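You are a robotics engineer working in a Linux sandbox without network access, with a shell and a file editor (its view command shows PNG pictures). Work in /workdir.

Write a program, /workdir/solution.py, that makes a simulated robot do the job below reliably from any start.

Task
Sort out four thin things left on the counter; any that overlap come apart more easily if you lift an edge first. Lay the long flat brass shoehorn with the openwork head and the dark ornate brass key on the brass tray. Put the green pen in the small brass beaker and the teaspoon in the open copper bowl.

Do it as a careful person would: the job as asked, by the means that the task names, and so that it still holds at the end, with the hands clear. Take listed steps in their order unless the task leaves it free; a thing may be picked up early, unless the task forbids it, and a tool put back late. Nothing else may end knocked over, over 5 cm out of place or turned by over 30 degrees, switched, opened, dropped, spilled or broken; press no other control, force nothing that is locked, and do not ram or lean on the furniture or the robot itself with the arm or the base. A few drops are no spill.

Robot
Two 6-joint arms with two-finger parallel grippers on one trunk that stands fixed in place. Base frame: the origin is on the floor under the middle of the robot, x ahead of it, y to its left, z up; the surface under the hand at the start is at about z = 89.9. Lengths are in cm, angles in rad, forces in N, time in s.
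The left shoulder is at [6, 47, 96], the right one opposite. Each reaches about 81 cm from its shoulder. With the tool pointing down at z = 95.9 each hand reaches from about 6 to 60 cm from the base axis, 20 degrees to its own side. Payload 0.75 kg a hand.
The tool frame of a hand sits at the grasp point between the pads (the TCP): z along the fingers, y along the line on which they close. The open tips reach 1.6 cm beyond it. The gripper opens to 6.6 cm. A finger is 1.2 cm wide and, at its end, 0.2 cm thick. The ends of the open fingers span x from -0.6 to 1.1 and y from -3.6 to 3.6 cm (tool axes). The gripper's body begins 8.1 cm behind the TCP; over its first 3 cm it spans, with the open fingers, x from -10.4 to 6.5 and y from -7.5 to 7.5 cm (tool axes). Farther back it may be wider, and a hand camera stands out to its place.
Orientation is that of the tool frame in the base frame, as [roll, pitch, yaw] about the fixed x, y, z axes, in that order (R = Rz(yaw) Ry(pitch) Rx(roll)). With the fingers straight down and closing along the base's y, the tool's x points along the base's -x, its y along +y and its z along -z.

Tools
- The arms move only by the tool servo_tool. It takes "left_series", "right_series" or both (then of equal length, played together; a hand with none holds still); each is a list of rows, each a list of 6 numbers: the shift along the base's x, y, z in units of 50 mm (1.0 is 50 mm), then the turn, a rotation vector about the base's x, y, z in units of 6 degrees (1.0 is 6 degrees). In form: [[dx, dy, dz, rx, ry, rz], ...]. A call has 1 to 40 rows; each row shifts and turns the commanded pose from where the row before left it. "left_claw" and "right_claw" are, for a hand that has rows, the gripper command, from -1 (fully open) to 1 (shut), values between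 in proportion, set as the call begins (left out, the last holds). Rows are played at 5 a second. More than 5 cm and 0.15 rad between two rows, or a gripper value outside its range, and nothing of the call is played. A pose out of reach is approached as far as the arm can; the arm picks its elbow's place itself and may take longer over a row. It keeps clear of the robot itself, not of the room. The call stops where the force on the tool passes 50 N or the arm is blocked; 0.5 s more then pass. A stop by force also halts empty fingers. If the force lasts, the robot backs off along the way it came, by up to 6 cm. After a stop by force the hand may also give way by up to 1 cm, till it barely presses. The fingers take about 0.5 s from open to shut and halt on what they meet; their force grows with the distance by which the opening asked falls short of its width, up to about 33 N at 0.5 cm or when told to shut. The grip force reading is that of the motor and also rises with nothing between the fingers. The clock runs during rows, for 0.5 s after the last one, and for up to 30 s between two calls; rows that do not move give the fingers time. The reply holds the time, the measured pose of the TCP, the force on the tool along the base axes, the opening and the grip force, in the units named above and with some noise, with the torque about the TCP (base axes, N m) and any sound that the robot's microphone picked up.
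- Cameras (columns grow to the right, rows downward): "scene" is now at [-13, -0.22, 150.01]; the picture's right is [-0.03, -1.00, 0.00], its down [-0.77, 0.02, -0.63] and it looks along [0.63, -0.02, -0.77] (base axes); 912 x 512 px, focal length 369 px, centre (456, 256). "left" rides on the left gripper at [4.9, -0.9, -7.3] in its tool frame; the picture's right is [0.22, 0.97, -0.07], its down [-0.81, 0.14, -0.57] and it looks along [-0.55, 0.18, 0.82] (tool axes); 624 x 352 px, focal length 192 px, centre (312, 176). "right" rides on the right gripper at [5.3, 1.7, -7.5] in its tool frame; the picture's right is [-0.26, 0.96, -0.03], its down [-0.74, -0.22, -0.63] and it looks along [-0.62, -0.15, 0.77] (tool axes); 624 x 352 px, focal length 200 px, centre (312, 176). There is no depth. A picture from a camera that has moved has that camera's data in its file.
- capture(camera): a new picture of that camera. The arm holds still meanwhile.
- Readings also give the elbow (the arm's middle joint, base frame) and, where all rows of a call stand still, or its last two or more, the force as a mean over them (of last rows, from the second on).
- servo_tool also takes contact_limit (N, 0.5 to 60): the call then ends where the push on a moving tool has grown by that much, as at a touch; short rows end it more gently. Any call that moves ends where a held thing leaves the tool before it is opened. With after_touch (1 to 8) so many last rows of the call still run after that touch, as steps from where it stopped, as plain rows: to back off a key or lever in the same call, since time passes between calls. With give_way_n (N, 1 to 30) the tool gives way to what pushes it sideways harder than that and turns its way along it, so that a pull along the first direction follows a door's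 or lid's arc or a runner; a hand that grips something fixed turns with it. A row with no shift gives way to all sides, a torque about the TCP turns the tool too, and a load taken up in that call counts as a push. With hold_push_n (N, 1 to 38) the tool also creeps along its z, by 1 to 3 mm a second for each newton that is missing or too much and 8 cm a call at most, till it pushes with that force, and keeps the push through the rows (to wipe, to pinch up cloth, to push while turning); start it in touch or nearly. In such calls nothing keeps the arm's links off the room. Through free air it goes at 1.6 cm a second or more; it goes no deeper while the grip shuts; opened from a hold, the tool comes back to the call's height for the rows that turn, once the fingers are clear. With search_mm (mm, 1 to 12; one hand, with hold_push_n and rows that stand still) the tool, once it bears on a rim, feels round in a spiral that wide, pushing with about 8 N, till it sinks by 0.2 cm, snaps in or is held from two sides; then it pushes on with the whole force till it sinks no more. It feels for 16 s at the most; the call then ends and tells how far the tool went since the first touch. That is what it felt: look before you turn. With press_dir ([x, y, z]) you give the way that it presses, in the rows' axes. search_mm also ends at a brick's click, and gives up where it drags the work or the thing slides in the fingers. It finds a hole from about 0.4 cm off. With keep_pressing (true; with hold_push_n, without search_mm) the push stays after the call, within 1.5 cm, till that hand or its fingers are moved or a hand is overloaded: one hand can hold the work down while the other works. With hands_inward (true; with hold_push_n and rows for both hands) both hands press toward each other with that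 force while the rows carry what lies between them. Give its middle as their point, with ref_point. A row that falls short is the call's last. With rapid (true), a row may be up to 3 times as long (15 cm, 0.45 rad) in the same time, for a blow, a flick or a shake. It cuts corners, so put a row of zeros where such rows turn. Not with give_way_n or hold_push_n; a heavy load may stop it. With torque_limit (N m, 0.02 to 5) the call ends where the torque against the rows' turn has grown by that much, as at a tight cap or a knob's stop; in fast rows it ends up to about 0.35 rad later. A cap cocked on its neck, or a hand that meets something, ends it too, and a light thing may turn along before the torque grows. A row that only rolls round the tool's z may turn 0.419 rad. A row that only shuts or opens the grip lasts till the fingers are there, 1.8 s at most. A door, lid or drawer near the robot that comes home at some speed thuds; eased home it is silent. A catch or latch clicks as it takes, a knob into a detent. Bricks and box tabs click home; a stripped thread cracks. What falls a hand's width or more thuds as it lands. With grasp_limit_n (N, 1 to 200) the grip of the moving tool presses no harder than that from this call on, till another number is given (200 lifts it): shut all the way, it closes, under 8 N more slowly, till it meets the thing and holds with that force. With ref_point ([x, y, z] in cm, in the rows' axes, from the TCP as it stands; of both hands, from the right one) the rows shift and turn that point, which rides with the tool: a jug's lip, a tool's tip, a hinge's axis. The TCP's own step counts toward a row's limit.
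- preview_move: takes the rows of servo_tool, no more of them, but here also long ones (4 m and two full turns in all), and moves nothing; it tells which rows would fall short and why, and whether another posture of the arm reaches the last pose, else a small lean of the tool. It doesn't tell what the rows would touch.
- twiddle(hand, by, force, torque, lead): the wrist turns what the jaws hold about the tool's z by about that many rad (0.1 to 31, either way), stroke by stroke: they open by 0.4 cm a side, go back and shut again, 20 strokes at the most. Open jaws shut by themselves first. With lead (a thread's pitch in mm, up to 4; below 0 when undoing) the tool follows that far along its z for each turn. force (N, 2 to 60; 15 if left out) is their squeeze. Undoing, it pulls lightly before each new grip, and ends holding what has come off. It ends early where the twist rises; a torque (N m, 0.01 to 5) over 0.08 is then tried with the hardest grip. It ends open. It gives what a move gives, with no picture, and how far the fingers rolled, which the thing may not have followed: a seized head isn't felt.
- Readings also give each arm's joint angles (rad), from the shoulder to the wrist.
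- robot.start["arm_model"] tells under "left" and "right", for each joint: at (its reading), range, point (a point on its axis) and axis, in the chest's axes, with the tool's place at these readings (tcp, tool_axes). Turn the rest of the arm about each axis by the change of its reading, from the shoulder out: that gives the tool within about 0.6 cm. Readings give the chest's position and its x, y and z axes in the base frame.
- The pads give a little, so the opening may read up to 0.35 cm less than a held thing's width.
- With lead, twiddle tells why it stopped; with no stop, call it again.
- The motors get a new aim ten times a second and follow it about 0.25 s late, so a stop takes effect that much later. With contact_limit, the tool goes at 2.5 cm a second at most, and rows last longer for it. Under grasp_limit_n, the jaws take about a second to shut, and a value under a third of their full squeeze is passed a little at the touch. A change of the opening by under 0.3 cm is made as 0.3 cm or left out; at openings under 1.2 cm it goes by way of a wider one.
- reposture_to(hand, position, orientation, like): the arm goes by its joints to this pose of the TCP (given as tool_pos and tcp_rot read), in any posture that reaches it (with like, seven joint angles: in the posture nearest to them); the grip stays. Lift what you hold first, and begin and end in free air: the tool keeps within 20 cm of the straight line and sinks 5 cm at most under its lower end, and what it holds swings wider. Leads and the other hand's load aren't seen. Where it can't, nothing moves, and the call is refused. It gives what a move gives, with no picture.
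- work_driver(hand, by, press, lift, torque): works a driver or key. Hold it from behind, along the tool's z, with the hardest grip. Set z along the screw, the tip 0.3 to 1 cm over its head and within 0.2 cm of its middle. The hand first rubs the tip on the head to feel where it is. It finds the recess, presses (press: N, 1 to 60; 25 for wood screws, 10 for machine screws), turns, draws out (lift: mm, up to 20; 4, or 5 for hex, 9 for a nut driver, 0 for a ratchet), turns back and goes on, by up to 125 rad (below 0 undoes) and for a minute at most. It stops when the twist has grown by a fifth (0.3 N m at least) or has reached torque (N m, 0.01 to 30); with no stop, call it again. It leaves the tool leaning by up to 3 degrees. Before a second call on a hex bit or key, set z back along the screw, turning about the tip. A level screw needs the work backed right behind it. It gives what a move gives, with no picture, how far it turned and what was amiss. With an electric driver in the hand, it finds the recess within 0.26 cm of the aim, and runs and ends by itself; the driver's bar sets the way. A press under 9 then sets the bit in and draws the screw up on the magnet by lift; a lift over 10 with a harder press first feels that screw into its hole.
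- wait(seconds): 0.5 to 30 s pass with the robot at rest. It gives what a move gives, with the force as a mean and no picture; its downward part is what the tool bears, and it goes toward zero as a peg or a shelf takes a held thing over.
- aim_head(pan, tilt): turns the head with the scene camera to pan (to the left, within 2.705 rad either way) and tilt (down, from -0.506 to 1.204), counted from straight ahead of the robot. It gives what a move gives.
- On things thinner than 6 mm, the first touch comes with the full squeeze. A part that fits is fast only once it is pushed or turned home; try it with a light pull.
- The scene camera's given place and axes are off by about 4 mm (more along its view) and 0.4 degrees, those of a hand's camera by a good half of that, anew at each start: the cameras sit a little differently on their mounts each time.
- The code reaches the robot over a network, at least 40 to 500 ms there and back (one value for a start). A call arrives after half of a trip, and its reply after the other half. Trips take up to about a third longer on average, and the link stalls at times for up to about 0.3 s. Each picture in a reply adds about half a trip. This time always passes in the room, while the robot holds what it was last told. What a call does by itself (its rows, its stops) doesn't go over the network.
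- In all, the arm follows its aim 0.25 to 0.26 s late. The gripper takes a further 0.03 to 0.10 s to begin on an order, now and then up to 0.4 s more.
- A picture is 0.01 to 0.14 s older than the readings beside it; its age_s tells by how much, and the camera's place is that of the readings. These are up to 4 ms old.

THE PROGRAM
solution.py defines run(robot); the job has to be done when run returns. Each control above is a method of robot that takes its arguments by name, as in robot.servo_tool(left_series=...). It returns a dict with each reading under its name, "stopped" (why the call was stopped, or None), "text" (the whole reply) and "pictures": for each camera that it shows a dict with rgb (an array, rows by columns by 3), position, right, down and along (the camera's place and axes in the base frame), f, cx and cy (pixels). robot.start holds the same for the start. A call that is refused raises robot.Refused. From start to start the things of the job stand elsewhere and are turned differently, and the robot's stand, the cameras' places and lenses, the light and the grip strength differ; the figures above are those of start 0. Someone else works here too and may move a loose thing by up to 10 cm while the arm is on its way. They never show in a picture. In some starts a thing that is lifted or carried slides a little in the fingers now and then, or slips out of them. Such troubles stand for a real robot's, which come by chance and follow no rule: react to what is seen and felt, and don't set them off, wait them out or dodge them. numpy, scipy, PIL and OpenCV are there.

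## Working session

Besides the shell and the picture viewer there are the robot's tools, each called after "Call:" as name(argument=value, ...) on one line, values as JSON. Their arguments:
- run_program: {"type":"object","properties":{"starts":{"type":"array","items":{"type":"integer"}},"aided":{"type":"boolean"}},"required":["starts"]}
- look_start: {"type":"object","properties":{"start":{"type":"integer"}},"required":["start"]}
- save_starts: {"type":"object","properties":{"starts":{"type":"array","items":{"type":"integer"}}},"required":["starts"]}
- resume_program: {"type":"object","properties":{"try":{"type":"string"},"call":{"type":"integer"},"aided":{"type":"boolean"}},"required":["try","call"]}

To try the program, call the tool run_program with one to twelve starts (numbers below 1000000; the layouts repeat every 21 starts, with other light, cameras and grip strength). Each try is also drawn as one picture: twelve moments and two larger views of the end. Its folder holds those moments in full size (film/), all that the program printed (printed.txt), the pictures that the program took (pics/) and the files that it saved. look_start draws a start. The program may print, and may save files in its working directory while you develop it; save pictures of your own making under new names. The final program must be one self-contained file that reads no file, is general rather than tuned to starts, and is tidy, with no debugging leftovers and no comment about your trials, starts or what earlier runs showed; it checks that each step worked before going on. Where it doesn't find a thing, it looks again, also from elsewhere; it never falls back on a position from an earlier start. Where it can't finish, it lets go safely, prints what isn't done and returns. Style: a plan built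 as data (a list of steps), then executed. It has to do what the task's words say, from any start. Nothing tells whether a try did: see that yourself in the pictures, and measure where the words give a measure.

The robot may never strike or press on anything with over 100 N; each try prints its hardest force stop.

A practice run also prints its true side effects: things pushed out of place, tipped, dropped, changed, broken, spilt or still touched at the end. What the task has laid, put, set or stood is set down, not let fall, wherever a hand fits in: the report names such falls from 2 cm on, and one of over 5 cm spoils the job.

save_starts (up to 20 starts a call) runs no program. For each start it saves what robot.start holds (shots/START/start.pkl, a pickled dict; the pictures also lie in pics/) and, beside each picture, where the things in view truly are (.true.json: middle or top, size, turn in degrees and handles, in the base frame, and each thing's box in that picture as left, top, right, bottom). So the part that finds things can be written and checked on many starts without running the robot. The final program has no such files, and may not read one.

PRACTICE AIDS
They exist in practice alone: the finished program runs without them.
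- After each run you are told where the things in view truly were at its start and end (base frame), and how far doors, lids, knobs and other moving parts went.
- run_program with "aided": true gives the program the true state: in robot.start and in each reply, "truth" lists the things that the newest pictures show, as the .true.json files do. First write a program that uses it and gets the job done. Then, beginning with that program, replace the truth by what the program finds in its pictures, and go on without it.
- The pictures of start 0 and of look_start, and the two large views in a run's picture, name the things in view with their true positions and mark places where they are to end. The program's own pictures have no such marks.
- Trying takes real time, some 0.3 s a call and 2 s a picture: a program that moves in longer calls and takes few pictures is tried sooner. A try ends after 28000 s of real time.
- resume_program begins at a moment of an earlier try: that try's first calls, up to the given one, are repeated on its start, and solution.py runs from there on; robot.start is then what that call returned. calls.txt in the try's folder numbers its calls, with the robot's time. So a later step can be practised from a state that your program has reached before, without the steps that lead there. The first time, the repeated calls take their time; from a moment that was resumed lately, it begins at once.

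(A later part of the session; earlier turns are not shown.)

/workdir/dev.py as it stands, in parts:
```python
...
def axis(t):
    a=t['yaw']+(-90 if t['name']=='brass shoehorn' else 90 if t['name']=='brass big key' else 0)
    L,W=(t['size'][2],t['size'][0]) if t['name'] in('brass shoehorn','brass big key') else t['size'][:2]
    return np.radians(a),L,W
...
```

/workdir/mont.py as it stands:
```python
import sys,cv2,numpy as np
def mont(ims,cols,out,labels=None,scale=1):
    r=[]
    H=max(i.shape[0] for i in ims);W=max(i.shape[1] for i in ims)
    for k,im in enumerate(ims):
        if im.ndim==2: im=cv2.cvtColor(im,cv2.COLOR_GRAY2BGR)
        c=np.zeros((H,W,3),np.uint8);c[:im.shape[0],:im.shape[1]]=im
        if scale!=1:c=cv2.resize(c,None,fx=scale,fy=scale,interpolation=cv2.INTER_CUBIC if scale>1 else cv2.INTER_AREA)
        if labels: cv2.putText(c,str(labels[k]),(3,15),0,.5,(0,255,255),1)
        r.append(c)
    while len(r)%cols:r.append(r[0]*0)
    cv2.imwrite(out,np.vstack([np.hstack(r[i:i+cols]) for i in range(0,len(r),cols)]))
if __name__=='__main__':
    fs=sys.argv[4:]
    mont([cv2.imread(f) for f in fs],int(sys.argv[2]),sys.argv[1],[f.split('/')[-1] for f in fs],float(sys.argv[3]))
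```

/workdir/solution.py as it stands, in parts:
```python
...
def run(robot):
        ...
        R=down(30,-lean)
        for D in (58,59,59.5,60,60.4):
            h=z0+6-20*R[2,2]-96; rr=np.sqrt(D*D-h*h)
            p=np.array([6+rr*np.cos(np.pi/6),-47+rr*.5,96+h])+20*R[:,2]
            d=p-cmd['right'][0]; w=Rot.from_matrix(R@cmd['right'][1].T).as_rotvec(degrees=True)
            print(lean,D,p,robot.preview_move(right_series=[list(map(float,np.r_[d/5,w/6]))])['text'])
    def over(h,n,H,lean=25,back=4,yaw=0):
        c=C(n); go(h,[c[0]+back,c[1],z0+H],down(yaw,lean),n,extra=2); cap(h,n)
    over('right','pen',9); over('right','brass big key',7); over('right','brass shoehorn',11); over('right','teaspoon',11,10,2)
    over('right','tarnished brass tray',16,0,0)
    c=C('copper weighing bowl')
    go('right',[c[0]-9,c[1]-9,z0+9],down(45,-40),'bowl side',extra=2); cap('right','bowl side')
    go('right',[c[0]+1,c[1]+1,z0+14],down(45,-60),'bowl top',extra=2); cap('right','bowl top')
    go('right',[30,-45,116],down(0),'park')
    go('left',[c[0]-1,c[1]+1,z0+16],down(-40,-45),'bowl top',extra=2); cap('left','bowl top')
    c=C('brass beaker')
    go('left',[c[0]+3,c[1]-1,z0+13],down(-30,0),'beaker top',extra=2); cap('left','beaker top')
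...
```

View /workdir/tmp/z.png

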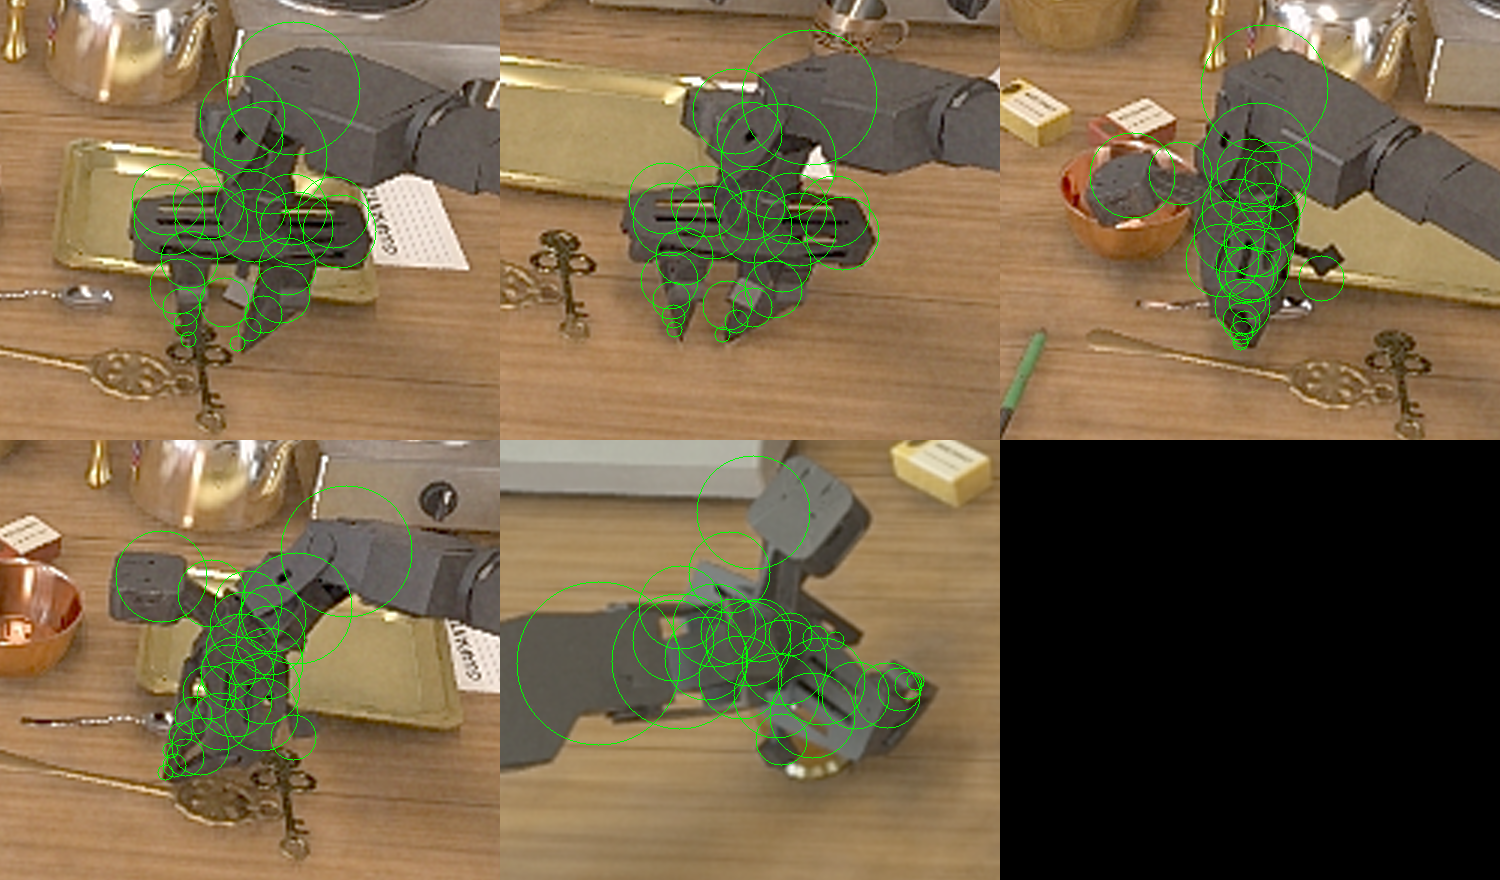

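View /workdir/tmp/z2.png

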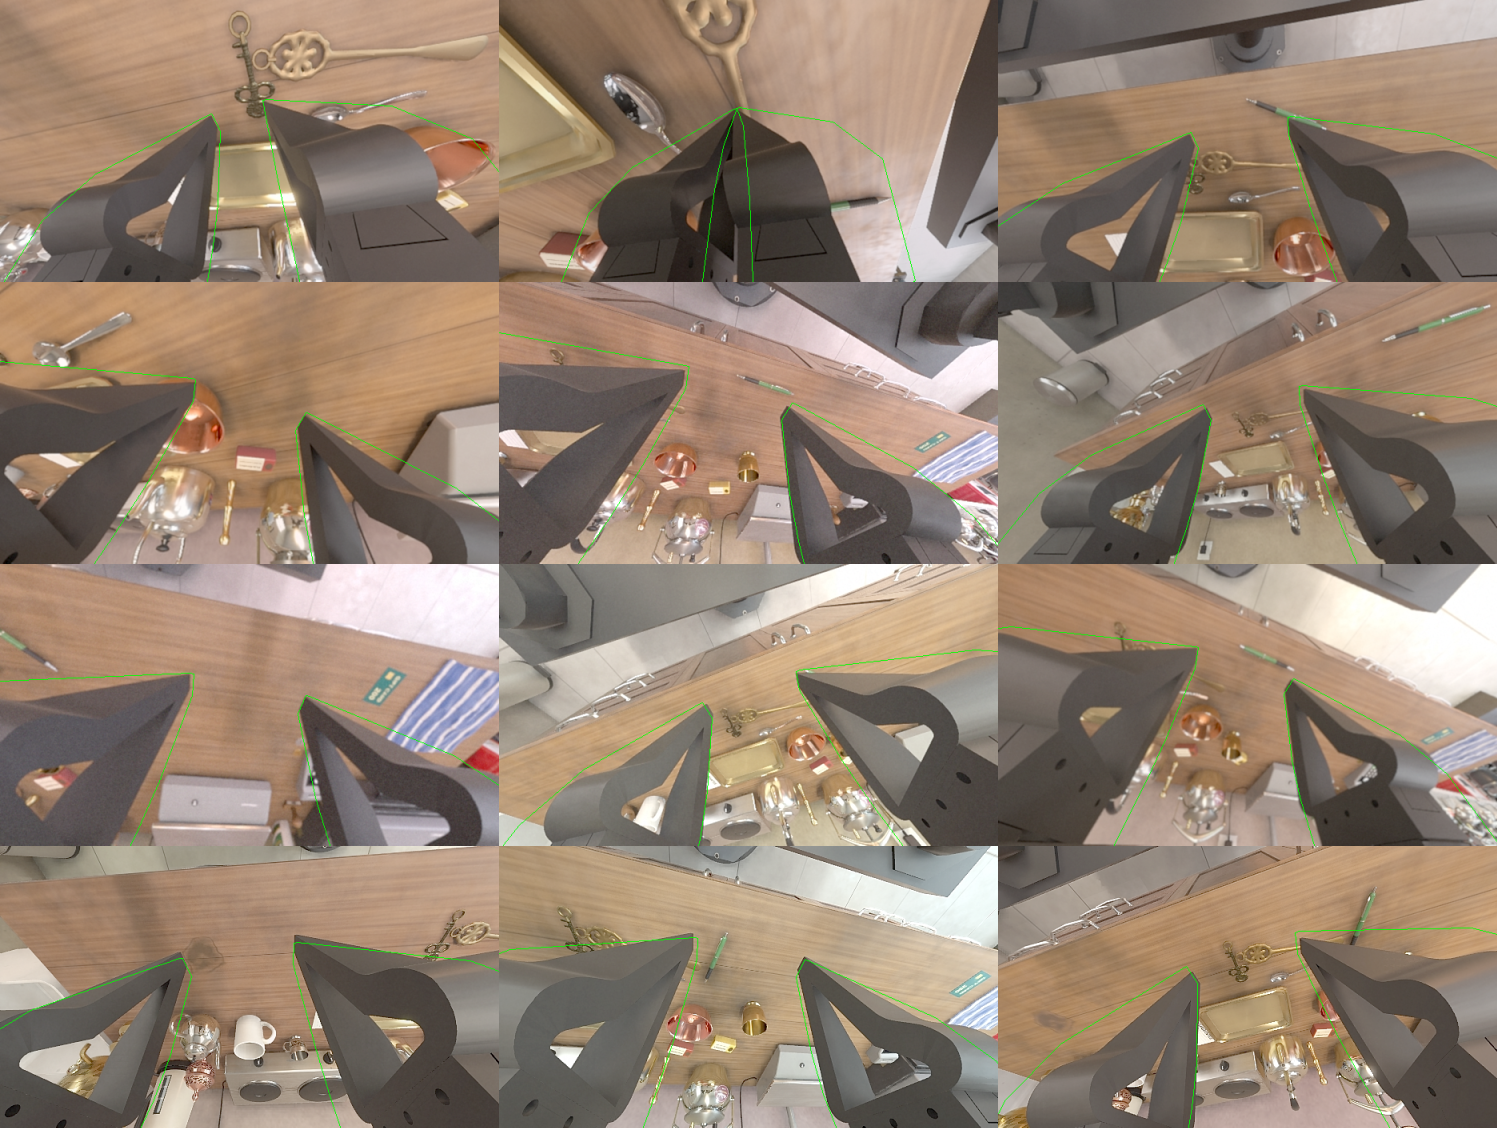

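```bash
cd /workdir; mkdir -p src; cat > src/a_base.py <<'EOF'
"""Sorts a shoehorn, a key, a pen and a teaspoon onto a tray, into a beaker and into a bowl.

Lengths are in cm, angles in degrees and poses are 4 x 4 matrices in the base frame.
A thing's own frame lies on the surface under its middle, with x along its length.
"""
from collections import namedtuple

import cv2
import numpy as np
from scipy import ndimage
from scipy.spatial.transform import Rotation

Step = namedtuple("Step", "item place")
PLAN = [
    Step("shoehorn", "tray"),
    Step("key", "tray"),
    Step("pen", "beaker"),
    Step("teaspoon", "bowl"),
]

# discs: (x, radius) of circles that cover the item; grip: x of the places to take it by;
# width: what the jaws read there; height: of its axis over the surface.
Item = namedtuple("Item", "discs grip width height")
ITEMS = {
    "shoehorn": Item([(-11, 1.1), (-9, 0.9), (-7, 0.7), (-5, 0.5), (-3, 0.4), (-1, 0.4), (1, 0.4),
                      (3, 0.5), (6, 2.4), (7.7, 2.4), (11, 1)], [2.2], 0.7, 0.35),
    "key": Item([(-4.8, 1), (-2.8, 1), (-0.7, 0.4), (2.1, 2.5), (4.4, 1.5)], [-0.2], 0.6, 0.3),
    "pen": Item([(x, 0.6) for x in np.linspace(-6.5, 6.5, 9)], [-2.6, 2.6], 1.0, 0.5),
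    "teaspoon": Item([(-6.5, 0.5), (-4.5, 0.5), (-2.5, 0.4), (-0.5, 0.3), (1.5, 0.3), (4, 1.4),
                      (5.7, 1.3)], [-1.5], 0.5, 0.8),
}
# Walls of the round vessels as (radius, height), from the foot to the rim.
WALLS = {
    "beaker": [(2.3, 0.0), (2.7, 1.8), (3.1, 4.0), (3.3, 7.5)],
    "bowl": [(3.2, 0.0), (4.6, 1.0), (5.4, 3.0), (5.9, 5.0)],
}
FLOORS = {"beaker": 1.4, "bowl": 0.5, "tray": 0.4}
TRAY_HALF, TRAY_FLOOR_HALF, TRAY_HEIGHT = np.array([13.0, 9.0]), np.array([10.3, 6.2]), 1.5


class Setback(Exception):
    """An action did not work out; the step starts again from a fresh look."""


# ---------------------------------------------------------------- geometry

def shift(x=0.0, y=0.0, z=0.0):
    offset = np.stack(np.broadcast_arrays(x, y, z), -1)
    pose = np.tile(np.eye(4), offset.shape[:-1] + (1, 1))
    pose[..., :3, 3] = offset
    return pose


def turn(axis, angle):
    angle = np.radians(angle)
    i, j = {"x": (1, 2), "y": (2, 0), "z": (0, 1)}[axis]
    pose = np.tile(np.eye(4), np.shape(angle) + (1, 1))
    pose[..., i, i] = pose[..., j, j] = np.cos(angle)
    pose[..., j, i], pose[..., i, j] = np.sin(angle), -np.sin(angle)
    return pose


def apply(pose, points):
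    """Points (n x 3) as seen from outside each of the poses."""
    return np.asarray(points) @ np.swapaxes(pose[..., :3, :3], -1, -2) + pose[..., None, :3, 3]


def combinations(*values):
    return [a.ravel() for a in np.meshgrid(*values, indexing="ij")]


def heading(pose):
    return np.degrees(np.arctan2(pose[..., 1, 0], pose[..., 0, 0]))


def difference(start, end):
    """The shift and the rotation vector that lead from one pose to another."""
    rotation = Rotation.from_matrix(end[:3, :3] @ start[:3, :3].T)
    return end[:3, 3] - start[:3, 3], rotation.as_rotvec(degrees=True)


def length(vectors):
    return np.linalg.norm(vectors, axis=-1)


def excess(value, limit):
    return np.maximum(value - limit, 0)

EOF
cat > src/c_arm.py <<'EOF'

# ---------------------------------------------------------------- arms

DOWN = turn("y", 180)
UPPER_ARM, FOREARM, HAND, FINGERTIP, FULL_OPENING = 30.59, 30.0, 19.98, 1.6, 6.6
# The parts of the hand as balls (x, y, z, radius) in the tool frame; a finger's y is from its pad.
FINGER_BALLS = [(0.25, 0.1, 1, 0.6), (0.25, 0.6, -0.4, 0.9), (0.25, 1.1, -2, 1.4),
                (0.25, 1.7, -4, 2), (0.25, 1.5, -6.5, 2)]
BODY_BALLS = [(x, y, -10.4, 2.4) for x in (-1, 1) for y in (-5.4, -1.8, 1.8, 5.4)] + [
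    (5.4, 0, -7.9, 1.6), (-5, 0, -13, 2.2), (-8.3, 0, -12.3, 3), (0, 0, -15, 3.6), (0, 0, -20, 4)]


class Arm:
    def __init__(self, robot, side):
        self.robot, self.side, self.reading = robot, side, robot.start
        model = robot.start["arm_model"][side]
        self.shoulder = np.add(robot.start["chest position"], model["point"][1])
        self.rest = shift(*(self.shoulder + [24, 0, 18])) @ DOWN
        self.command = self.pose
        self.camera = apply(np.linalg.inv(self.pose), [robot.start["pictures"][side]["position"]])[0]

    @property
    def pose(self):
        pose = shift(*self.reading[self.side + "_tool_pos"])
        pose[:3, :3] = Rotation.from_euler("xyz", self.reading[self.side + "_tcp_rot"]).as_matrix()
        return pose

    @property
    def opening(self):
        return self.reading[self.side + "_gripper_width"]

    def wrist(self, pose):
        """The wrist's place, from the shoulder."""
        return pose[..., :3, 3] - HAND * pose[..., :3, 2] - self.shoulder

    def angles(self, pose):
        """The forearm's swing and dip and the wrist's roll, bend and spin at a tool pose."""
        wrist = self.wrist(pose)
        span = length(wrist)
        swing = np.degrees(np.arctan2(wrist[..., 1], wrist[..., 0]))
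        corner = (span ** 2 + FOREARM ** 2 - UPPER_ARM ** 2) / (2 * span * FOREARM)
        dip = np.degrees(np.arccos(np.clip(corner, -1, 1)) - np.arcsin(wrist[..., 2] / span))
        m = turn("y", -dip) @ turn("z", -swing) @ pose @ turn("y", -90)
        joints = np.degrees([np.arctan2(m[..., 1, 0], -m[..., 2, 0]),
                             np.arccos(np.clip(m[..., 0, 0], -1, 1)),
                             np.arctan2(m[..., 0, 1], m[..., 0, 2])])
        return np.stack([swing, dip, *joints])

    def strain(self, pose):
        """A cost that grows toward the arm's limits and is infinite beyond them."""
        span = length(self.wrist(pose))
        _, _, roll, bend, spin = np.abs(self.angles(pose))
        within = (span < 59.5) & (span > 20) & (bend > 14) & (bend < 120) & (spin < 165) & (roll < 95)
        cost = (excess(span, 56.5) / 2) ** 2 + (excess(spin, 120) / 50) ** 2 + (excess(30, bend) / 12) ** 2
        return np.where(within, cost + (roll / 70) ** 2, np.inf)

    def within_reach(self, pose, reach=60.0):
        """The pose, drawn level toward the shoulder as far as the arm's length demands."""
        wrist = self.wrist(pose)
        share = np.sqrt(reach ** 2 - wrist[..., 2] ** 2) / length(wrist[..., :2])
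        back = wrist * np.minimum(share - 1, 0)[..., None]
        return shift(back[..., 0], back[..., 1]) @ pose

    def balls(self, opening):
        """Balls that cover the fingers, and balls that cover the rest of the hand."""
        fingers = [(x, side * (opening / 2 + y), z, r) for side in (-1, 1) for x, y, z, r in FINGER_BALLS]
        return np.array(fingers), np.array(BODY_BALLS + [(*(self.camera + [0.4, 0, -0.6]), 1.4)])

    def between(self, start, end, stride=3.0):
        """Poses on the straight way to a pose, turning as the wrist's joints allow."""
        first, last = self.angles(start), self.angles(end)
        way = end[:3, 3] - start[:3, 3]
        count = int(max(length(way) / stride, length(last - first) / 5)) + 1
        share = np.arange(1, count + 1) / count
        swing, dip, roll, bend, spin = first[:, None] + np.outer(last - first, share)
        poses = (shift(*(start[:3, 3, None] + np.outer(way, share))) @ turn("z", swing) @ turn("y", dip)
                 @ turn("x", roll) @ turn("y", bend) @ turn("x", spin) @ turn("y", 90))
        return self.within_reach(poses, 60.3)

    def follow(self, poses, opening=None, pause=1):
        """Commands the poses in turn; the opening is set as the move begins."""
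        moves, previous = [], self.command
        for pose in [*poses, *[poses[-1]] * pause]:
            offset, rotation = difference(previous, pose)
            parts = int(max(length(offset) / 4.5, length(rotation) / 8)) + 1
            moves += [((np.r_[offset / 5, rotation / 6] / parts).tolist(), pose)] * parts
            previous = pose
        grip = {} if opening is None else {self.side + "_claw": float(1 - 2 * opening / FULL_OPENING)}
        for first in range(0, len(moves), 40):
            rows, reached = zip(*moves[first:first + 40])
            try:
                self.reading = self.robot.servo_tool(**{self.side + "_series": list(rows)}, **grip)
            except self.robot.Refused as refusal:
                raise Setback(f"a move was refused: {refusal}") from refusal
            self.command = reached[-1]
            if self.reading["stopped"] or "out of reach" in self.reading["text"]:
                self.command = self.pose
                raise Setback(self.reading["stopped"] or "a pose was out of reach")

    def move(self, pose, opening=None, stride=2.0):
        self.follow(self.between(self.command, pose, stride), opening)

    def set_opening(self, opening):
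        self.follow([self.command], opening, pause=3)

    def correction(self, pose):
        """The command that makes up for how far the soft joints leave the tool off this pose."""
        offset, rotation = difference(self.pose, pose)
        command = shift(*offset) @ self.command
        command[:3, :3] = Rotation.from_rotvec(rotation, degrees=True).as_matrix() @ command[:3, :3]
        return command

    def settle(self, pose, tolerance=0.25):
        for _ in range(4):
            offset, rotation = difference(self.pose, pose)
            if length(offset) < tolerance and length(rotation) < 2:
                return
            self.move(self.correction(pose))

    def touch_down(self, pose, reserve):
        """Lowers the tool onto a surface expected within the reserve of the pose, until it stalls."""
        while self.pose[2, 3] > pose[2, 3] - reserve:
            height = self.pose[2, 3]
            step = float(np.clip(height - pose[2, 3] - reserve, 0.35, 1.5))
            self.move(self.correction(shift(z=height - step - pose[2, 3]) @ pose))
            lag = self.pose[2, 3] - self.command[2, 3]
            if lag > 2.2 or (height - self.pose[2, 3] < 0.06 and lag > 0.3):
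                return
        raise Setback("no surface was felt")

EOF
cat > src/d_plan.py <<'EOF'

# ---------------------------------------------------------------- planning

def item_balls(name):
    """Balls that cover an item, in its own frame."""
    return np.array([(x, 0, ITEMS[name].height, r) for x, r in ITEMS[name].discs])


def wall_distance(wall, radius, height):
    distance = np.inf
    for (r0, h0), (r1, h1) in zip(wall, wall[1:]):
        dr, dh = r1 - r0, h1 - h0
        share = np.clip(((radius - r0) * dr + (height - h0) * dh) / (dr * dr + dh * dh), 0, 1)
        distance = np.minimum(distance, np.hypot(radius - r0 - share * dr, height - h0 - share * dh))
    return distance


class World:
    """Where things were last seen."""

    def __init__(self, level):
        self.level = level
        self.poses = {}
        self.filled = set()

    def distance(self, points):
        """How far points are from the vessels and from what sticks out of them."""
        height, distance = points[..., 2] - self.level, np.full(points.shape[:-1], np.inf)
        for name, wall in WALLS.items():
            if name in self.poses:
                if name in self.filled:
                    wall = wall + [{"beaker": (7, 12.5), "bowl": (9, 7)}[name]]
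                radius = length(points[..., :2] - self.poses[name][:2, 3])
                distance = np.minimum(distance, wall_distance(wall, radius, height))
        return distance

    def clearance(self, arm, poses, opening):
        """The room left round the fingers and round the rest of the hand, at each tool pose."""
        fingers, body = arm.balls(opening)
        points = apply(poses, body[:, :3])
        room = np.minimum(self.distance(points), points[..., 2] - self.level - TRAY_HEIGHT)
        return ((self.distance(apply(poses, fingers[:, :3])) - fingers[:, 3]).min(-1),
                (room - body[:, 3]).min(-1))

    def gap(self, name, poses):
        """The gap that an item lying at each of the poses leaves to the other items."""
        own, gap = item_balls(name), np.full(len(poses), np.inf)
        points = apply(poses, own[:, :3])[..., :2]
        for other in ITEMS.keys() & self.poses.keys() - {name}:
            balls = item_balls(other)
            for centre, radius in zip(apply(self.poses[other], balls[:, :3]), balls[:, 3]):
                gap = np.minimum(gap, (length(points - centre[:2]) - own[:, 3]).min(-1) - radius)
        return gap


# Ways to set an item down: its poses, their costs and the offsets from which it is lowered.
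Spots = namedtuple("Spots", "poses costs entries")
Route = namedtuple("Route", "cost arm grip grasp place spot entry")


def grasps(grip):
    """Tool poses in an item's frame, with the fingertips on the surface, and their costs."""
    flip, lean, cant = combinations([0, 180], np.arange(-35, 36, 7), [-7, 0, 7])
    low_corner = 0.6 * np.sin(np.radians(lean))
    poses = (shift(grip) @ turn("z", flip) @ turn("x", cant) @ shift(-low_corner, 0, np.abs(low_corner))
             @ turn("y", lean) @ DOWN @ shift(-0.25, 0, -FINGERTIP))
    return poses, (lean / 22) ** 2 + (cant / 4.5) ** 2


def tray_overhang(world, name, poses):
    """How far an item reaches beyond the tray's flat floor."""
    balls = item_balls(name)
    points = apply(np.linalg.inv(world.poses["tray"]) @ poses, balls[:, :3])
    return (np.abs(points[..., :2]) + balls[:, 3:] - TRAY_FLOOR_HALF).max((-1, -2))


def tray_spots(world, name, grip):
    x, y, yaw = combinations(np.arange(-7, 7.1, 0.5), np.arange(-4, 4.1, 0.5), np.arange(0, 360, 5))
    poses = world.poses["tray"] @ shift(x, y, FLOORS["tray"]) @ turn("z", yaw)
    overhang, gap = tray_overhang(world, name, poses), world.gap(name, poses)
    costs = (excess(overhang, -0.3) / 0.7) ** 2 + (excess(2.0, gap) / 0.7) ** 2
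    best = [np.flatnonzero(yaw == angle)[costs[yaw == angle].argmin()] for angle in np.unique(yaw)]
    index, roll = combinations([i for i in best if overhang[i] < 1.9], [-12, -6, 0, 6, 12])
    return Spots(poses[index] @ turn("x", roll), costs[index] - costs.min() + (roll / 7) ** 2,
                 np.tile([0, 0, 3.5], (len(index), 1)))


def beaker_spots(world, name, grip):
    """The pen stands nearly upright on the end that is farther from the fingers."""
    yaw, tilt, roll = combinations(np.arange(0, 360, 15), [12, 20], np.arange(-180, 180, 30))
    base = world.poses["beaker"] @ turn("z", yaw)
    aside = 3.0 * np.tan(np.radians(tilt))
    poses = (base @ shift(aside, 0, FLOORS["beaker"] + 0.3) @ turn("y", 90 - tilt) @ turn("x", roll)
             @ shift(-7.1, 0, -ITEMS[name].height) @ turn("z", 180 * (grip > 0)))
    costs = (roll / 70) ** 2 + ((20 - tilt) / 12) ** 2 + (grip > 0)
    return Spots(poses, costs, [0, 0, 8.0] - aside[:, None] * base[:, :3, 0])


def bowl_spots(world, name, grip):
    """The spoon's scoop is on the bowl's floor and its handle slants up over the rim."""
    yaw, tilt, roll = combinations(np.arange(0, 360, 15), [34, 41, 48, 56], np.arange(-60, 61, 15))
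    base = world.poses["bowl"] @ turn("z", yaw)
    scoop = np.hypot(2.3 * np.sin(np.radians(tilt)), np.cos(np.radians(tilt)))
    poses = (base @ shift(1.3, 0, FLOORS["bowl"] + scoop + 0.3) @ turn("y", tilt) @ turn("x", roll)
             @ shift(-4.7, 0, -1))
    return Spots(poses, (roll / 35) ** 2 + ((tilt - 34) / 12) ** 2, np.tile([0, 0, 6.0], (len(yaw), 1)))


SPOTS = {"tray": tray_spots, "beaker": beaker_spots, "bowl": bowl_spots}
HOVER = np.array([0, 0, 3.0])


def tool_costs(world, arm, poses, entries, opening):
    """The cost of working at each tool pose and of coming in to it; infinite where it can't be done."""
    raised = poses.copy()
    raised[..., :3, 3] += entries
    costs = np.where(length(arm.wrist(raised)) < 60, 0.0, np.inf)
    near = np.isfinite(costs)
    costs[near] = np.maximum(arm.strain(poses[near]), arm.strain(raised[near]))
    near = np.isfinite(costs)
    fingers, body = world.clearance(arm, poses[near], opening)
    costs[near] += np.where((fingers > 0.2) & (body > 0.6),
                            (excess(1.2, fingers) / 0.6) ** 2 + (excess(2.5, body) / 0.9) ** 2, np.inf)
    return costs


def spot_costs(world, arm, name, spots, grasp_poses):
    """A table of costs: a row for each spot, a column for each grasp."""
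    poses = spots.poses[:, None] @ grasp_poses
    return spots.costs[:, None] + tool_costs(world, arm, poses, spots.entries[:, None], ITEMS[name].width + 2)


def counter_spots(world, name):
    """Free places on the counter where an item can wait for a better grasp or for the other hand."""
    x, y, yaw = combinations([38, 44, 50], np.arange(-24, 25, 8), np.arange(0, 360, 30))
    poses, balls = shift(x, y, world.level) @ turn("z", yaw), item_balls(name)
    points = apply(poses, balls[:, :3])
    room = np.minimum(world.gap(name, poses), (world.distance(points) - balls[:, 3]).min(-1) - 2)
    if "tray" in world.poses:
        outside = np.abs(apply(np.linalg.inv(world.poses["tray"]), points)[..., :2]) - TRAY_HALF
        room = np.minimum(room, (outside.max(-1) - balls[:, 3]).min(-1))
    poses = poses[room > 3]
    return Spots(poses, np.zeros(len(poses)), np.tile(HOVER, (len(poses), 1)))


def plan_route(world, arms, step, detour_cost=9.0):
    """The best hand, grasp and spot for a step, by way of the counter if no hand can do it at once."""
    name, routes, ways = step.item, [], []
    stops = counter_spots(world, name)
    onward = np.full(len(stops.poses), np.inf)
    for arm in arms:
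        for grip in ITEMS[name].grip:
            poses, costs = grasps(grip)
            spots = SPOTS[step.place](world, name, grip)
            take = costs + tool_costs(world, arm, world.poses[name] @ poses, HOVER, ITEMS[name].width + 2.6)
            put, stop = (spot_costs(world, arm, name, where, poses) for where in (spots, stops))
            onward = np.minimum(onward, (stop + costs + put.min(0)).min(1) + detour_cost)
            ways.append((arm, grip, poses, take, spots, put, stop))
    for arm, grip, poses, take, spots, put, stop in ways:
        for place, where, total in ((step.place, spots, take + put),
                                    ("counter", stops, take + stop + onward[:, None])):
            if np.isfinite(total).any():
                i, j = np.unravel_index(total.argmin(), total.shape)
                routes.append(Route(total[i, j], arm, grip, poses[j], place, where.poses[i], where.entries[i]))
    if not routes:
        raise Setback("no hand can reach it and take it there")
    return min(routes, key=lambda route: route.cost)


def plan_path(world, arm, goal, opening, load=None):
    """The lowest way to the goal on which the hand and its load (balls in the tool frame) stay clear."""
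    start, paths = arm.command, []
    low, high = sorted([start[2, 3], goal[2, 3]])
    for height in [low, (low + high) / 2, *(high + np.arange(0, 16, 3))]:
        corners = [arm.within_reach(shift(z=height - pose[2, 3]) @ pose, 59)
                   for pose in (start, goal) if height > pose[2, 3]]
        stations = [start, *corners, goal]
        legs = list(zip(stations, stations[1:]))
        fine = np.concatenate([[start], *[arm.between(a, b, 1.0) for a, b in legs]])
        room = np.minimum(*world.clearance(arm, fine, opening))
        if load is not None:
            points = apply(fine, load[:, :3])
            free = np.minimum(world.distance(points) - load[:, 3], points[..., 2] - world.level - 1)
            room = np.minimum(room, free.min(-1))
        along = np.r_[0, np.cumsum(length(np.diff(fine[:, :3, 3], axis=0)))]
        wanted = np.minimum(np.minimum(room[0] + 0.1 * along, room[-1] + 0.1 * (along[-1] - along)), 2.8)
        lack = (wanted - room).max() + excess(arm.angles(fine)[3].max(), 124)
        paths.append((max(lack, 0.3), np.concatenate([arm.between(a, b) for a, b in legs])))
        if lack <= 0.3:
            break
    return min(paths, key=lambda path: path[0])[1]

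EOF
cat > t3.py <<'EOF'
import time
from dev import *
exec(''.join(open(f'src/{f}.py').read() for f in('a_base','c_arm','d_plan')))
N={'brass big key':'key','brass shoehorn':'shoehorn','pen':'pen','teaspoon':'teaspoon','brass beaker':'beaker','copper weighing bowl':'bowl','tarnished brass tray':'tray'}
class R: pass
for s in range(20):
    r=R();r.start=pickle.load(open(f'shots/{s}/start.pkl','rb'))
    T={N[t['name']]:t for t in json.load(open(f'shots/{s}/pics/000_scene.true.json'))['things'] if t['name'] in N}
    w=World(T['pen']['foot_top_z'][0]);arms=[Arm(r,'left'),Arm(r,'right')]
    if s==0: print(np.radians(arms[1].angles(arms[1].pose)),r.start['right_joint angles'])
    for n,t in T.items(): w.poses[n]=shift(*t['centre'][:2],w.level)@turn('z',np.degrees(axis(t)[0]))
    for st in PLAN:
        t0=time.time();ro=plan_route(w,arms,st);a=ro.arm
        g=w.poses[st.item]@ro.grasp;p=ro.spot@ro.grasp
        loc=np.linalg.inv(w.poses[st.place])@ro.spot
        print(s,st.item[:5].ljust(5),a.side[0],ro.place,'cost %.1f grip %.1f lean %.0f cant %.0f camside %+.0f | span %.1f %.1f | put lean %.0f item tilt %.0f roll %.0f'%(ro.cost,ro.grip,np.degrees(np.arcsin(g[2,0])),np.degrees(np.arcsin(g[2,1])),ro.grasp[0,0],length(a.wrist(g)),length(a.wrist(p)),np.degrees(np.arccos(-p[2,2])),np.degrees(np.arcsin(ro.spot[2,0])),np.degrees(np.arctan2(ro.spot[2,1],ro.spot[2,2]))),loc[:2,3],'%.0f'%heading(loc),'gap %.1f over %.1f'%(w.gap(st.item,ro.spot[None])[0],tray_overhang(w,st.item,ro.spot)) if st.place=='tray' else '','%.1fs'%(time.time()-t0))
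        if st.place=='tray': w.poses[st.item]=ro.spot
        else: del w.poses[st.item]; w.filled.add(st.place)
EOF
python3 t3.py
```

```text
[ 0.86 -0.35  0.    1.93  0.85] [0.857, 0.03, 0.0, 1.194, 0.002, 1.932, 0.853]
0 shoeh r tray cost 0.5 grip 2.2 lean -14 cant 0 camside +1 | span 49.8 55.7 | put lean 14 item tilt 0 roll 0 [0. 0.] -30 gap 8.6 over 0.4 0.6s
0 key   r tray cost 1.0 grip -0.2 lean -21 cant 0 camside -1 | span 41.5 54.9 | put lean 21 item tilt 0 roll 0 [-4.5 -3. ] 155 gap 2.1 over -0.2 0.4s
0 pen   l beaker cost 2.0 grip 2.6 lean -7 cant 0 camside +1 | span 54.7 53.8 | put lean 63 item tilt 70 roll 0 [-1.28  1.28] 135  0.2s
0 teasp r bowl cost 5.6 grip -1.5 lean 14 cant 0 camside -1 | span 58.0 56.8 | put lean 62 item tilt -41 roll 30 [0.5  2.82] -90  0.1s
1 shoeh r tray cost 3.5 grip 2.2 lean 28 cant 0 camside -1 | span 49.5 57.5 | put lean 29 item tilt 0 roll 6 [ 0. -0.] -30 gap 9.8 over 0.4 0.5s
1 key   r tray cost 3.4 grip -0.2 lean 28 cant 0 camside +1 | span 41.8 57.3 | put lean 29 item tilt 0 roll -6 [-4.5 -3. ] 155 gap 2.1 over -0.1 0.4s
1 pen   l beaker cost 1.0 grip -2.6 lean -7 cant 0 camside -1 | span 40.9 52.7 | put lean 63 item tilt -70 roll 0 [-1.74 -0.47] 15  0.2s
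1 teasp r counter cost 19.7 grip -1.5 lean 35 cant 0 camside -1 | span 57.6 55.8 | put lean 35 item tilt 0 roll 0 [ 2.59 27.32] -173  0.1s
2 shoeh r tray cost 1.8 grip 2.2 lean -28 cant 0 camside +1 | span 52.3 55.7 | put lean 28 item tilt 0 roll 0 [ 0. -0.] -30 gap 6.6 over 0.4 0.5s
2 key   r tray cost 3.1 grip -0.2 lean -35 cant 0 camside -1 | span 44.2 55.9 | put lean 35 item tilt 0 roll 0 [-4.5 -3. ] 155 gap 2.1 over -0.2 0.4s
2 pen   l beaker cost 1.0 grip -2.6 lean -7 cant 0 camside -1 | span 37.2 52.0 | put lean 63 item tilt -70 roll 0 [ 0.9  -1.56] 120  0.1s
2 teasp r counter cost 17.3 grip -1.5 lean 35 cant 7 camside -1 | span 57.9 54.7 | put lean 36 item tilt 0 roll 0 [ -0.85 -18.64] -10  0.1s
3 shoeh r tray cost 1.0 grip 2.2 lean -21 cant 0 camside +1 | span 50.3 55.0 | put lean 21 item tilt 0 roll 0 [0. 0.] -30 gap 8.1 over 0.4 0.5s
3 key   r tray cost 1.5 grip -0.2 lean -21 cant 0 camside -1 | span 44.2 56.9 | put lean 21 item tilt 0 roll 0 [-4.5 -3. ] 155 gap 2.1 over -0.2 0.4s
3 pen   l beaker cost 1.0 grip -2.6 lean 7 cant 0 camside +1 | span 52.6 50.8 | put lean 63 item tilt -70 roll 0 [1.28 1.28] -135  0.1s
3 teasp r counter cost 15.3 grip -1.5 lean 28 cant 0 camside -1 | span 56.9 51.8 | put lean 28 item tilt 0 roll 0 [-18.01 -13.3 ] -61  0.1s
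4 shoeh r tray cost 1.1 grip 2.2 lean -21 cant 0 camside +1 | span 48.8 55.9 | put lean 21 item tilt 0 roll 0 [ 0. -0.] -30 gap 9.4 over 0.4 0.5s
4 key   r tray cost 1.3 grip -0.2 lean 21 cant 0 camside +1 | span 42.1 56.3 | put lean 21 item tilt 0 roll 0 [-4.5 -3. ] 155 gap 2.1 over -0.2 0.4s
4 pen   l beaker cost 0.9 grip -2.6 lean -7 cant 0 camside -1 | span 49.6 53.8 | put lean 63 item tilt -70 roll 0 [-0.47 -1.74] 75  0.2s
4 teasp l bowl cost 10.1 grip -1.5 lean 35 cant -7 camside +1 | span 58.2 56.4 | put lean 41 item tilt -41 roll 45 [1.97 1.99] -120  0.1s
5 shoeh r tray cost 2.8 grip 2.2 lean 28 cant 0 camside -1 | span 49.7 56.3 | put lean 29 item tilt 0 roll 6 [0. 0.] -30 gap 9.5 over 0.4 0.5s
5 key   r tray cost 3.0 grip -0.2 lean 28 cant 0 camside +1 | span 42.9 56.8 | put lean 29 item tilt 0 roll -6 [-4.5 -3. ] 155 gap 2.1 over -0.1 0.4s
5 pen   l beaker cost 0.8 grip -2.6 lean 7 cant 0 camside +1 | span 54.9 52.9 | put lean 63 item tilt -70 roll 0 [1.81 0.  ] 180  0.1s
5 teasp r counter cost 17.4 grip -1.5 lean 35 cant 0 camside -1 | span 57.5 51.7 | put lean 35 item tilt 0 roll 0 [ 20.95 -25.73] 110  0.1s
6 shoeh r tray cost 1.8 grip 2.2 lean -28 cant 0 camside +1 | span 49.2 55.1 | put lean 28 item tilt 0 roll 0 [0. 0.] -30 gap 6.5 over 0.4 0.5s
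6 key   r tray cost 2.4 grip -0.2 lean -28 cant 0 camside -1 | span 42.5 57.0 | put lean 28 item tilt 0 roll 0 [-4.5 -3. ] 155 gap 2.1 over -0.2 0.4s
6 pen   l beaker cost 1.0 grip -2.6 lean 14 cant 0 camside +1 | span 48.5 46.6 | put lean 56 item tilt -70 roll 0 [-0.9  -1.56] 60  0.1s
6 teasp l bowl cost 12.6 grip -1.5 lean 35 cant -7 camside +1 | span 57.5 56.6 | put lean 50 item tilt -48 roll 60 [-1.86 -1.49] 60  0.1s
7 shoeh r tray cost 2.1 grip 2.2 lean -28 cant 0 camside +1 | span 53.9 56.8 | put lean 28 item tilt 0 roll 0 [0. 0.] -30 gap 7.0 over 0.4 0.5s
7 key   r tray cost 3.4 grip -0.2 lean 35 cant 0 camside +1 | span 45.7 56.5 | put lean 35 item tilt 0 roll 0 [-4.5 -3. ] 155 gap 2.1 over -0.2 0.4s
7 pen   l beaker cost 0.9 grip -2.6 lean 14 cant 0 camside +1 | span 41.2 48.6 | put lean 56 item tilt -70 roll 0 [-1.74  0.47] -15  0.1s
7 teasp l bowl cost 6.4 grip -1.5 lean 21 cant 0 camside +1 | span 57.5 54.6 | put lean 55 item tilt -48 roll -60 [-2.18  0.95] -45  0.1s
8 shoeh r tray cost 3.4 grip 2.2 lean 28 cant 0 camside -1 | span 47.5 57.3 | put lean 29 item tilt 0 roll 6 [ 0. -0.] -30 gap 9.5 over 0.4 0.5s
8 key   r tray cost 3.0 grip -0.2 lean -28 cant 0 camside -1 | span 40.1 56.9 | put lean 29 item tilt 0 roll -6 [-4.5 -3. ] 155 gap 2.1 over -0.1 0.4s
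8 pen   l beaker cost 3.4 grip 2.6 lean -14 cant 0 camside +1 | span 55.9 55.9 | put lean 67 item tilt 70 roll -60 [-0.01 -1.63] -75  0.1s
8 teasp r bowl cost 4.3 grip -1.5 lean 21 cant 0 camside -1 | span 57.7 56.2 | put lean 57 item tilt -34 roll 15 [-2.59  1.79] -30  0.1s
9 shoeh r tray cost 2.9 grip 2.2 lean -28 cant 0 camside +1 | span 56.2 57.0 | put lean 29 item tilt 0 roll 6 [-0.  0.] -30 gap 9.4 over 0.4 0.5s
9 key   r tray cost 4.2 grip -0.2 lean 35 cant 0 camside +1 | span 49.8 57.7 | put lean 35 item tilt 0 roll 0 [-4.5 -3. ] 155 gap 2.0 over -0.2 0.4s
9 pen   l beaker cost 0.8 grip -2.6 lean 14 cant 0 camside +1 | span 43.9 52.4 | put lean 56 item tilt -70 roll 0 [-1.56  0.9 ] -30  0.1sTraceback (most recent call last):
  File "/workdir/t3.py", line 13, in <module>
    t0=time.time();ro=plan_route(w,arms,st);a=ro.arm
                      ~~~~~~~~~~^^^^^^^^^^^
  File "<string>", line 384, in plan_route
Setback: no hand can reach it and take it there
```

```bash
cd /workdir; python3 - <<'EOF'
import re
def sub(f,a,b):
    s=open(f).read(); assert a in s,(f,a); open(f,'w').write(s.replace(a,b))
f='src/a_base.py'
s=open(f).read()
i=s.index('# discs:');j=s.index('# Walls of')
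s=s[:i]+'''# A place to take an item by: its x, its height, the jaws' opening and the sideways cants it allows.
Grip = namedtuple("Grip", "x height opening cants")
# discs: (x, radius) of circles that cover the item; width: at its grips; height: of its axis.
Item = namedtuple("Item", "discs width height grips")
ITEMS = {
    "shoehorn": Item([(-11, 1.1), (-9, 0.9), (-7, 0.7), (-5, 0.5), (-3, 0.4), (-1, 0.4), (1, 0.4),
                      (3, 0.5), (6, 2.4), (7.7, 2.4), (11, 1)], 0.7, 0.35, [Grip(2.2, 0.35, 2.8, [0])]),
    "key": Item([(-4.8, 1), (-2.8, 1), (-0.7, 0.4), (2.1, 2.5), (4.4, 1.5)], 0.6, 0.3,
                [Grip(-0.2, 0.3, 2.6, [0])]),
    "pen": Item([(x, 0.6) for x in np.linspace(-6.5, 6.5, 9)], 1.0, 0.5,
                [Grip(-2.6, 0.5, 3.2, [0]), Grip(2.6, 0.5, 3.2, [0])]),
    "teaspoon": Item([(-6.5, 0.5), (-4.5, 0.5), (-2.5, 0.4), (-0.5, 0.3), (1.5, 0.3), (4, 1.4), (5.7, 1.3)],
                     0.5, 0.8, [Grip(0.3, 1.1, 2.4, [-21, -14, -7, 0, 7, 14, 21])]),
}
'''+s[j:]
open(f,'w').write(s)
f='src/d_plan.py'
s=open(f).read()
i=s.index('    flip, lean, cant =');j=s.index('def tray_overhang')
s=s[:i]+'''    flip, lean, cant = combinations([0, 180], np.arange(-35, 36, 7), grip.cants)
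    corner = 0.6 * np.sin(np.radians(lean))
    depth = (grip.height - grip.opening / 2 * np.sin(np.radians(np.abs(cant)))) / np.cos(np.radians(cant))
    poses = (shift(grip.x, 0, grip.height) @ turn("z", flip) @ turn("x", cant)
             @ shift(-corner, 0, np.abs(corner) - depth) @ turn("y", lean) @ DOWN @ shift(-0.25, 0, -FINGERTIP))
    return poses, (lean / 22) ** 2 + (cant / 14) ** 2


'''+s[j:]
s=s.replace('(grip > 0)','(grip.x > 0)').replace('ITEMS[name].grip:','ITEMS[name].grips:').replace('ITEMS[name].width + 2.6','grip.opening').replace('ITEMS[name].width + 2)','grip.opening)').replace('def spot_costs(world, arm, name,','def spot_costs(world, arm, grip,').replace('spot_costs(world, arm, name,','spot_costs(world, arm, grip,')
open(f,'w').write(s)
sub('src/c_arm.py','''(0.25, 0.6, -0.4, 0.9), (0.25, 1.1, -2, 1.4),
                (0.25, 1.7, -4, 2), (0.25, 1.5, -6.5, 2)]''','''(0.25, 0.4, -0.4, 0.9), (0.25, 0.8, -2, 1.3),
                (0.25, 1.4, -4.3, 1.8), (0.25, 1.2, -6.7, 1.9)]''')
EOF
python3 t3.py | grep -v 'shoeh\|key'
```

```text
[ 0.86 -0.35  0.    1.93  0.85] [0.857, 0.03, 0.0, 1.194, 0.002, 1.932, 0.853]Traceback (most recent call last):
  File "/workdir/t3.py", line 16, in <module>
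    print(s,st.item[:5].ljust(5),a.side[0],ro.place,'cost %.1f grip %.1f lean %.0f cant %.0f camside %+.0f | span %.1f %.1f | put lean %.0f item tilt %.0f roll %.0f'%(ro.cost,ro.grip,np.degrees(np.arcsin(g[2,0])),np.degrees(np.arcsin(g[2,1])),ro.grasp[0,0],length(a.wrist(g)),length(a.wrist(p)),np.degrees(np.arccos(-p[2,2])),np.degrees(np.arcsin(ro.spot[2,0])),np.degrees(np.arctan2(ro.spot[2,1],ro.spot[2,2]))),loc[:2,3],'%.0f'%heading(loc),'gap %.1f over %.1f'%(w.gap(st.item,ro.spot[None])[0],tray_overhang(w,st.item,ro.spot)) if st.place=='tray' else '','%.1fs'%(time.time()-t0))
                                                    ~~~~~~~~~~~~~~~~~~~~~~~~~~~~~~~~~~~~~~~~~~~~~~~~~~~~~~~~~~~~~~~~~~~~~~~~~~~~~~~~~~~~~~~~~~~~~~~~~~~~~~~~~~~~~~~~~^~~~~~~~~~~~~~~~~~~~~~~~~~~~~~~~~~~~~~~~~~~~~~~~~~~~~~~~~~~~~~~~~~~~~~~~~~~~~~~~~~~~~~~~~~~~~~~~~~~~~~~~~~~~~~~~~~~~~~~~~~~~~~~~~~~~~~~~~~~~~~~~~~~~~~~~~~~~~~~~~~~~~~~~~~~~~~~~~~~~~~~~~~~~~~~~~~~~~~~~~~~~~~~~~~~~~~~~~~~~~~~~~~~~~~~~~~~~~~~~~~~~~~~
TypeError: must be real number, not Grip
```

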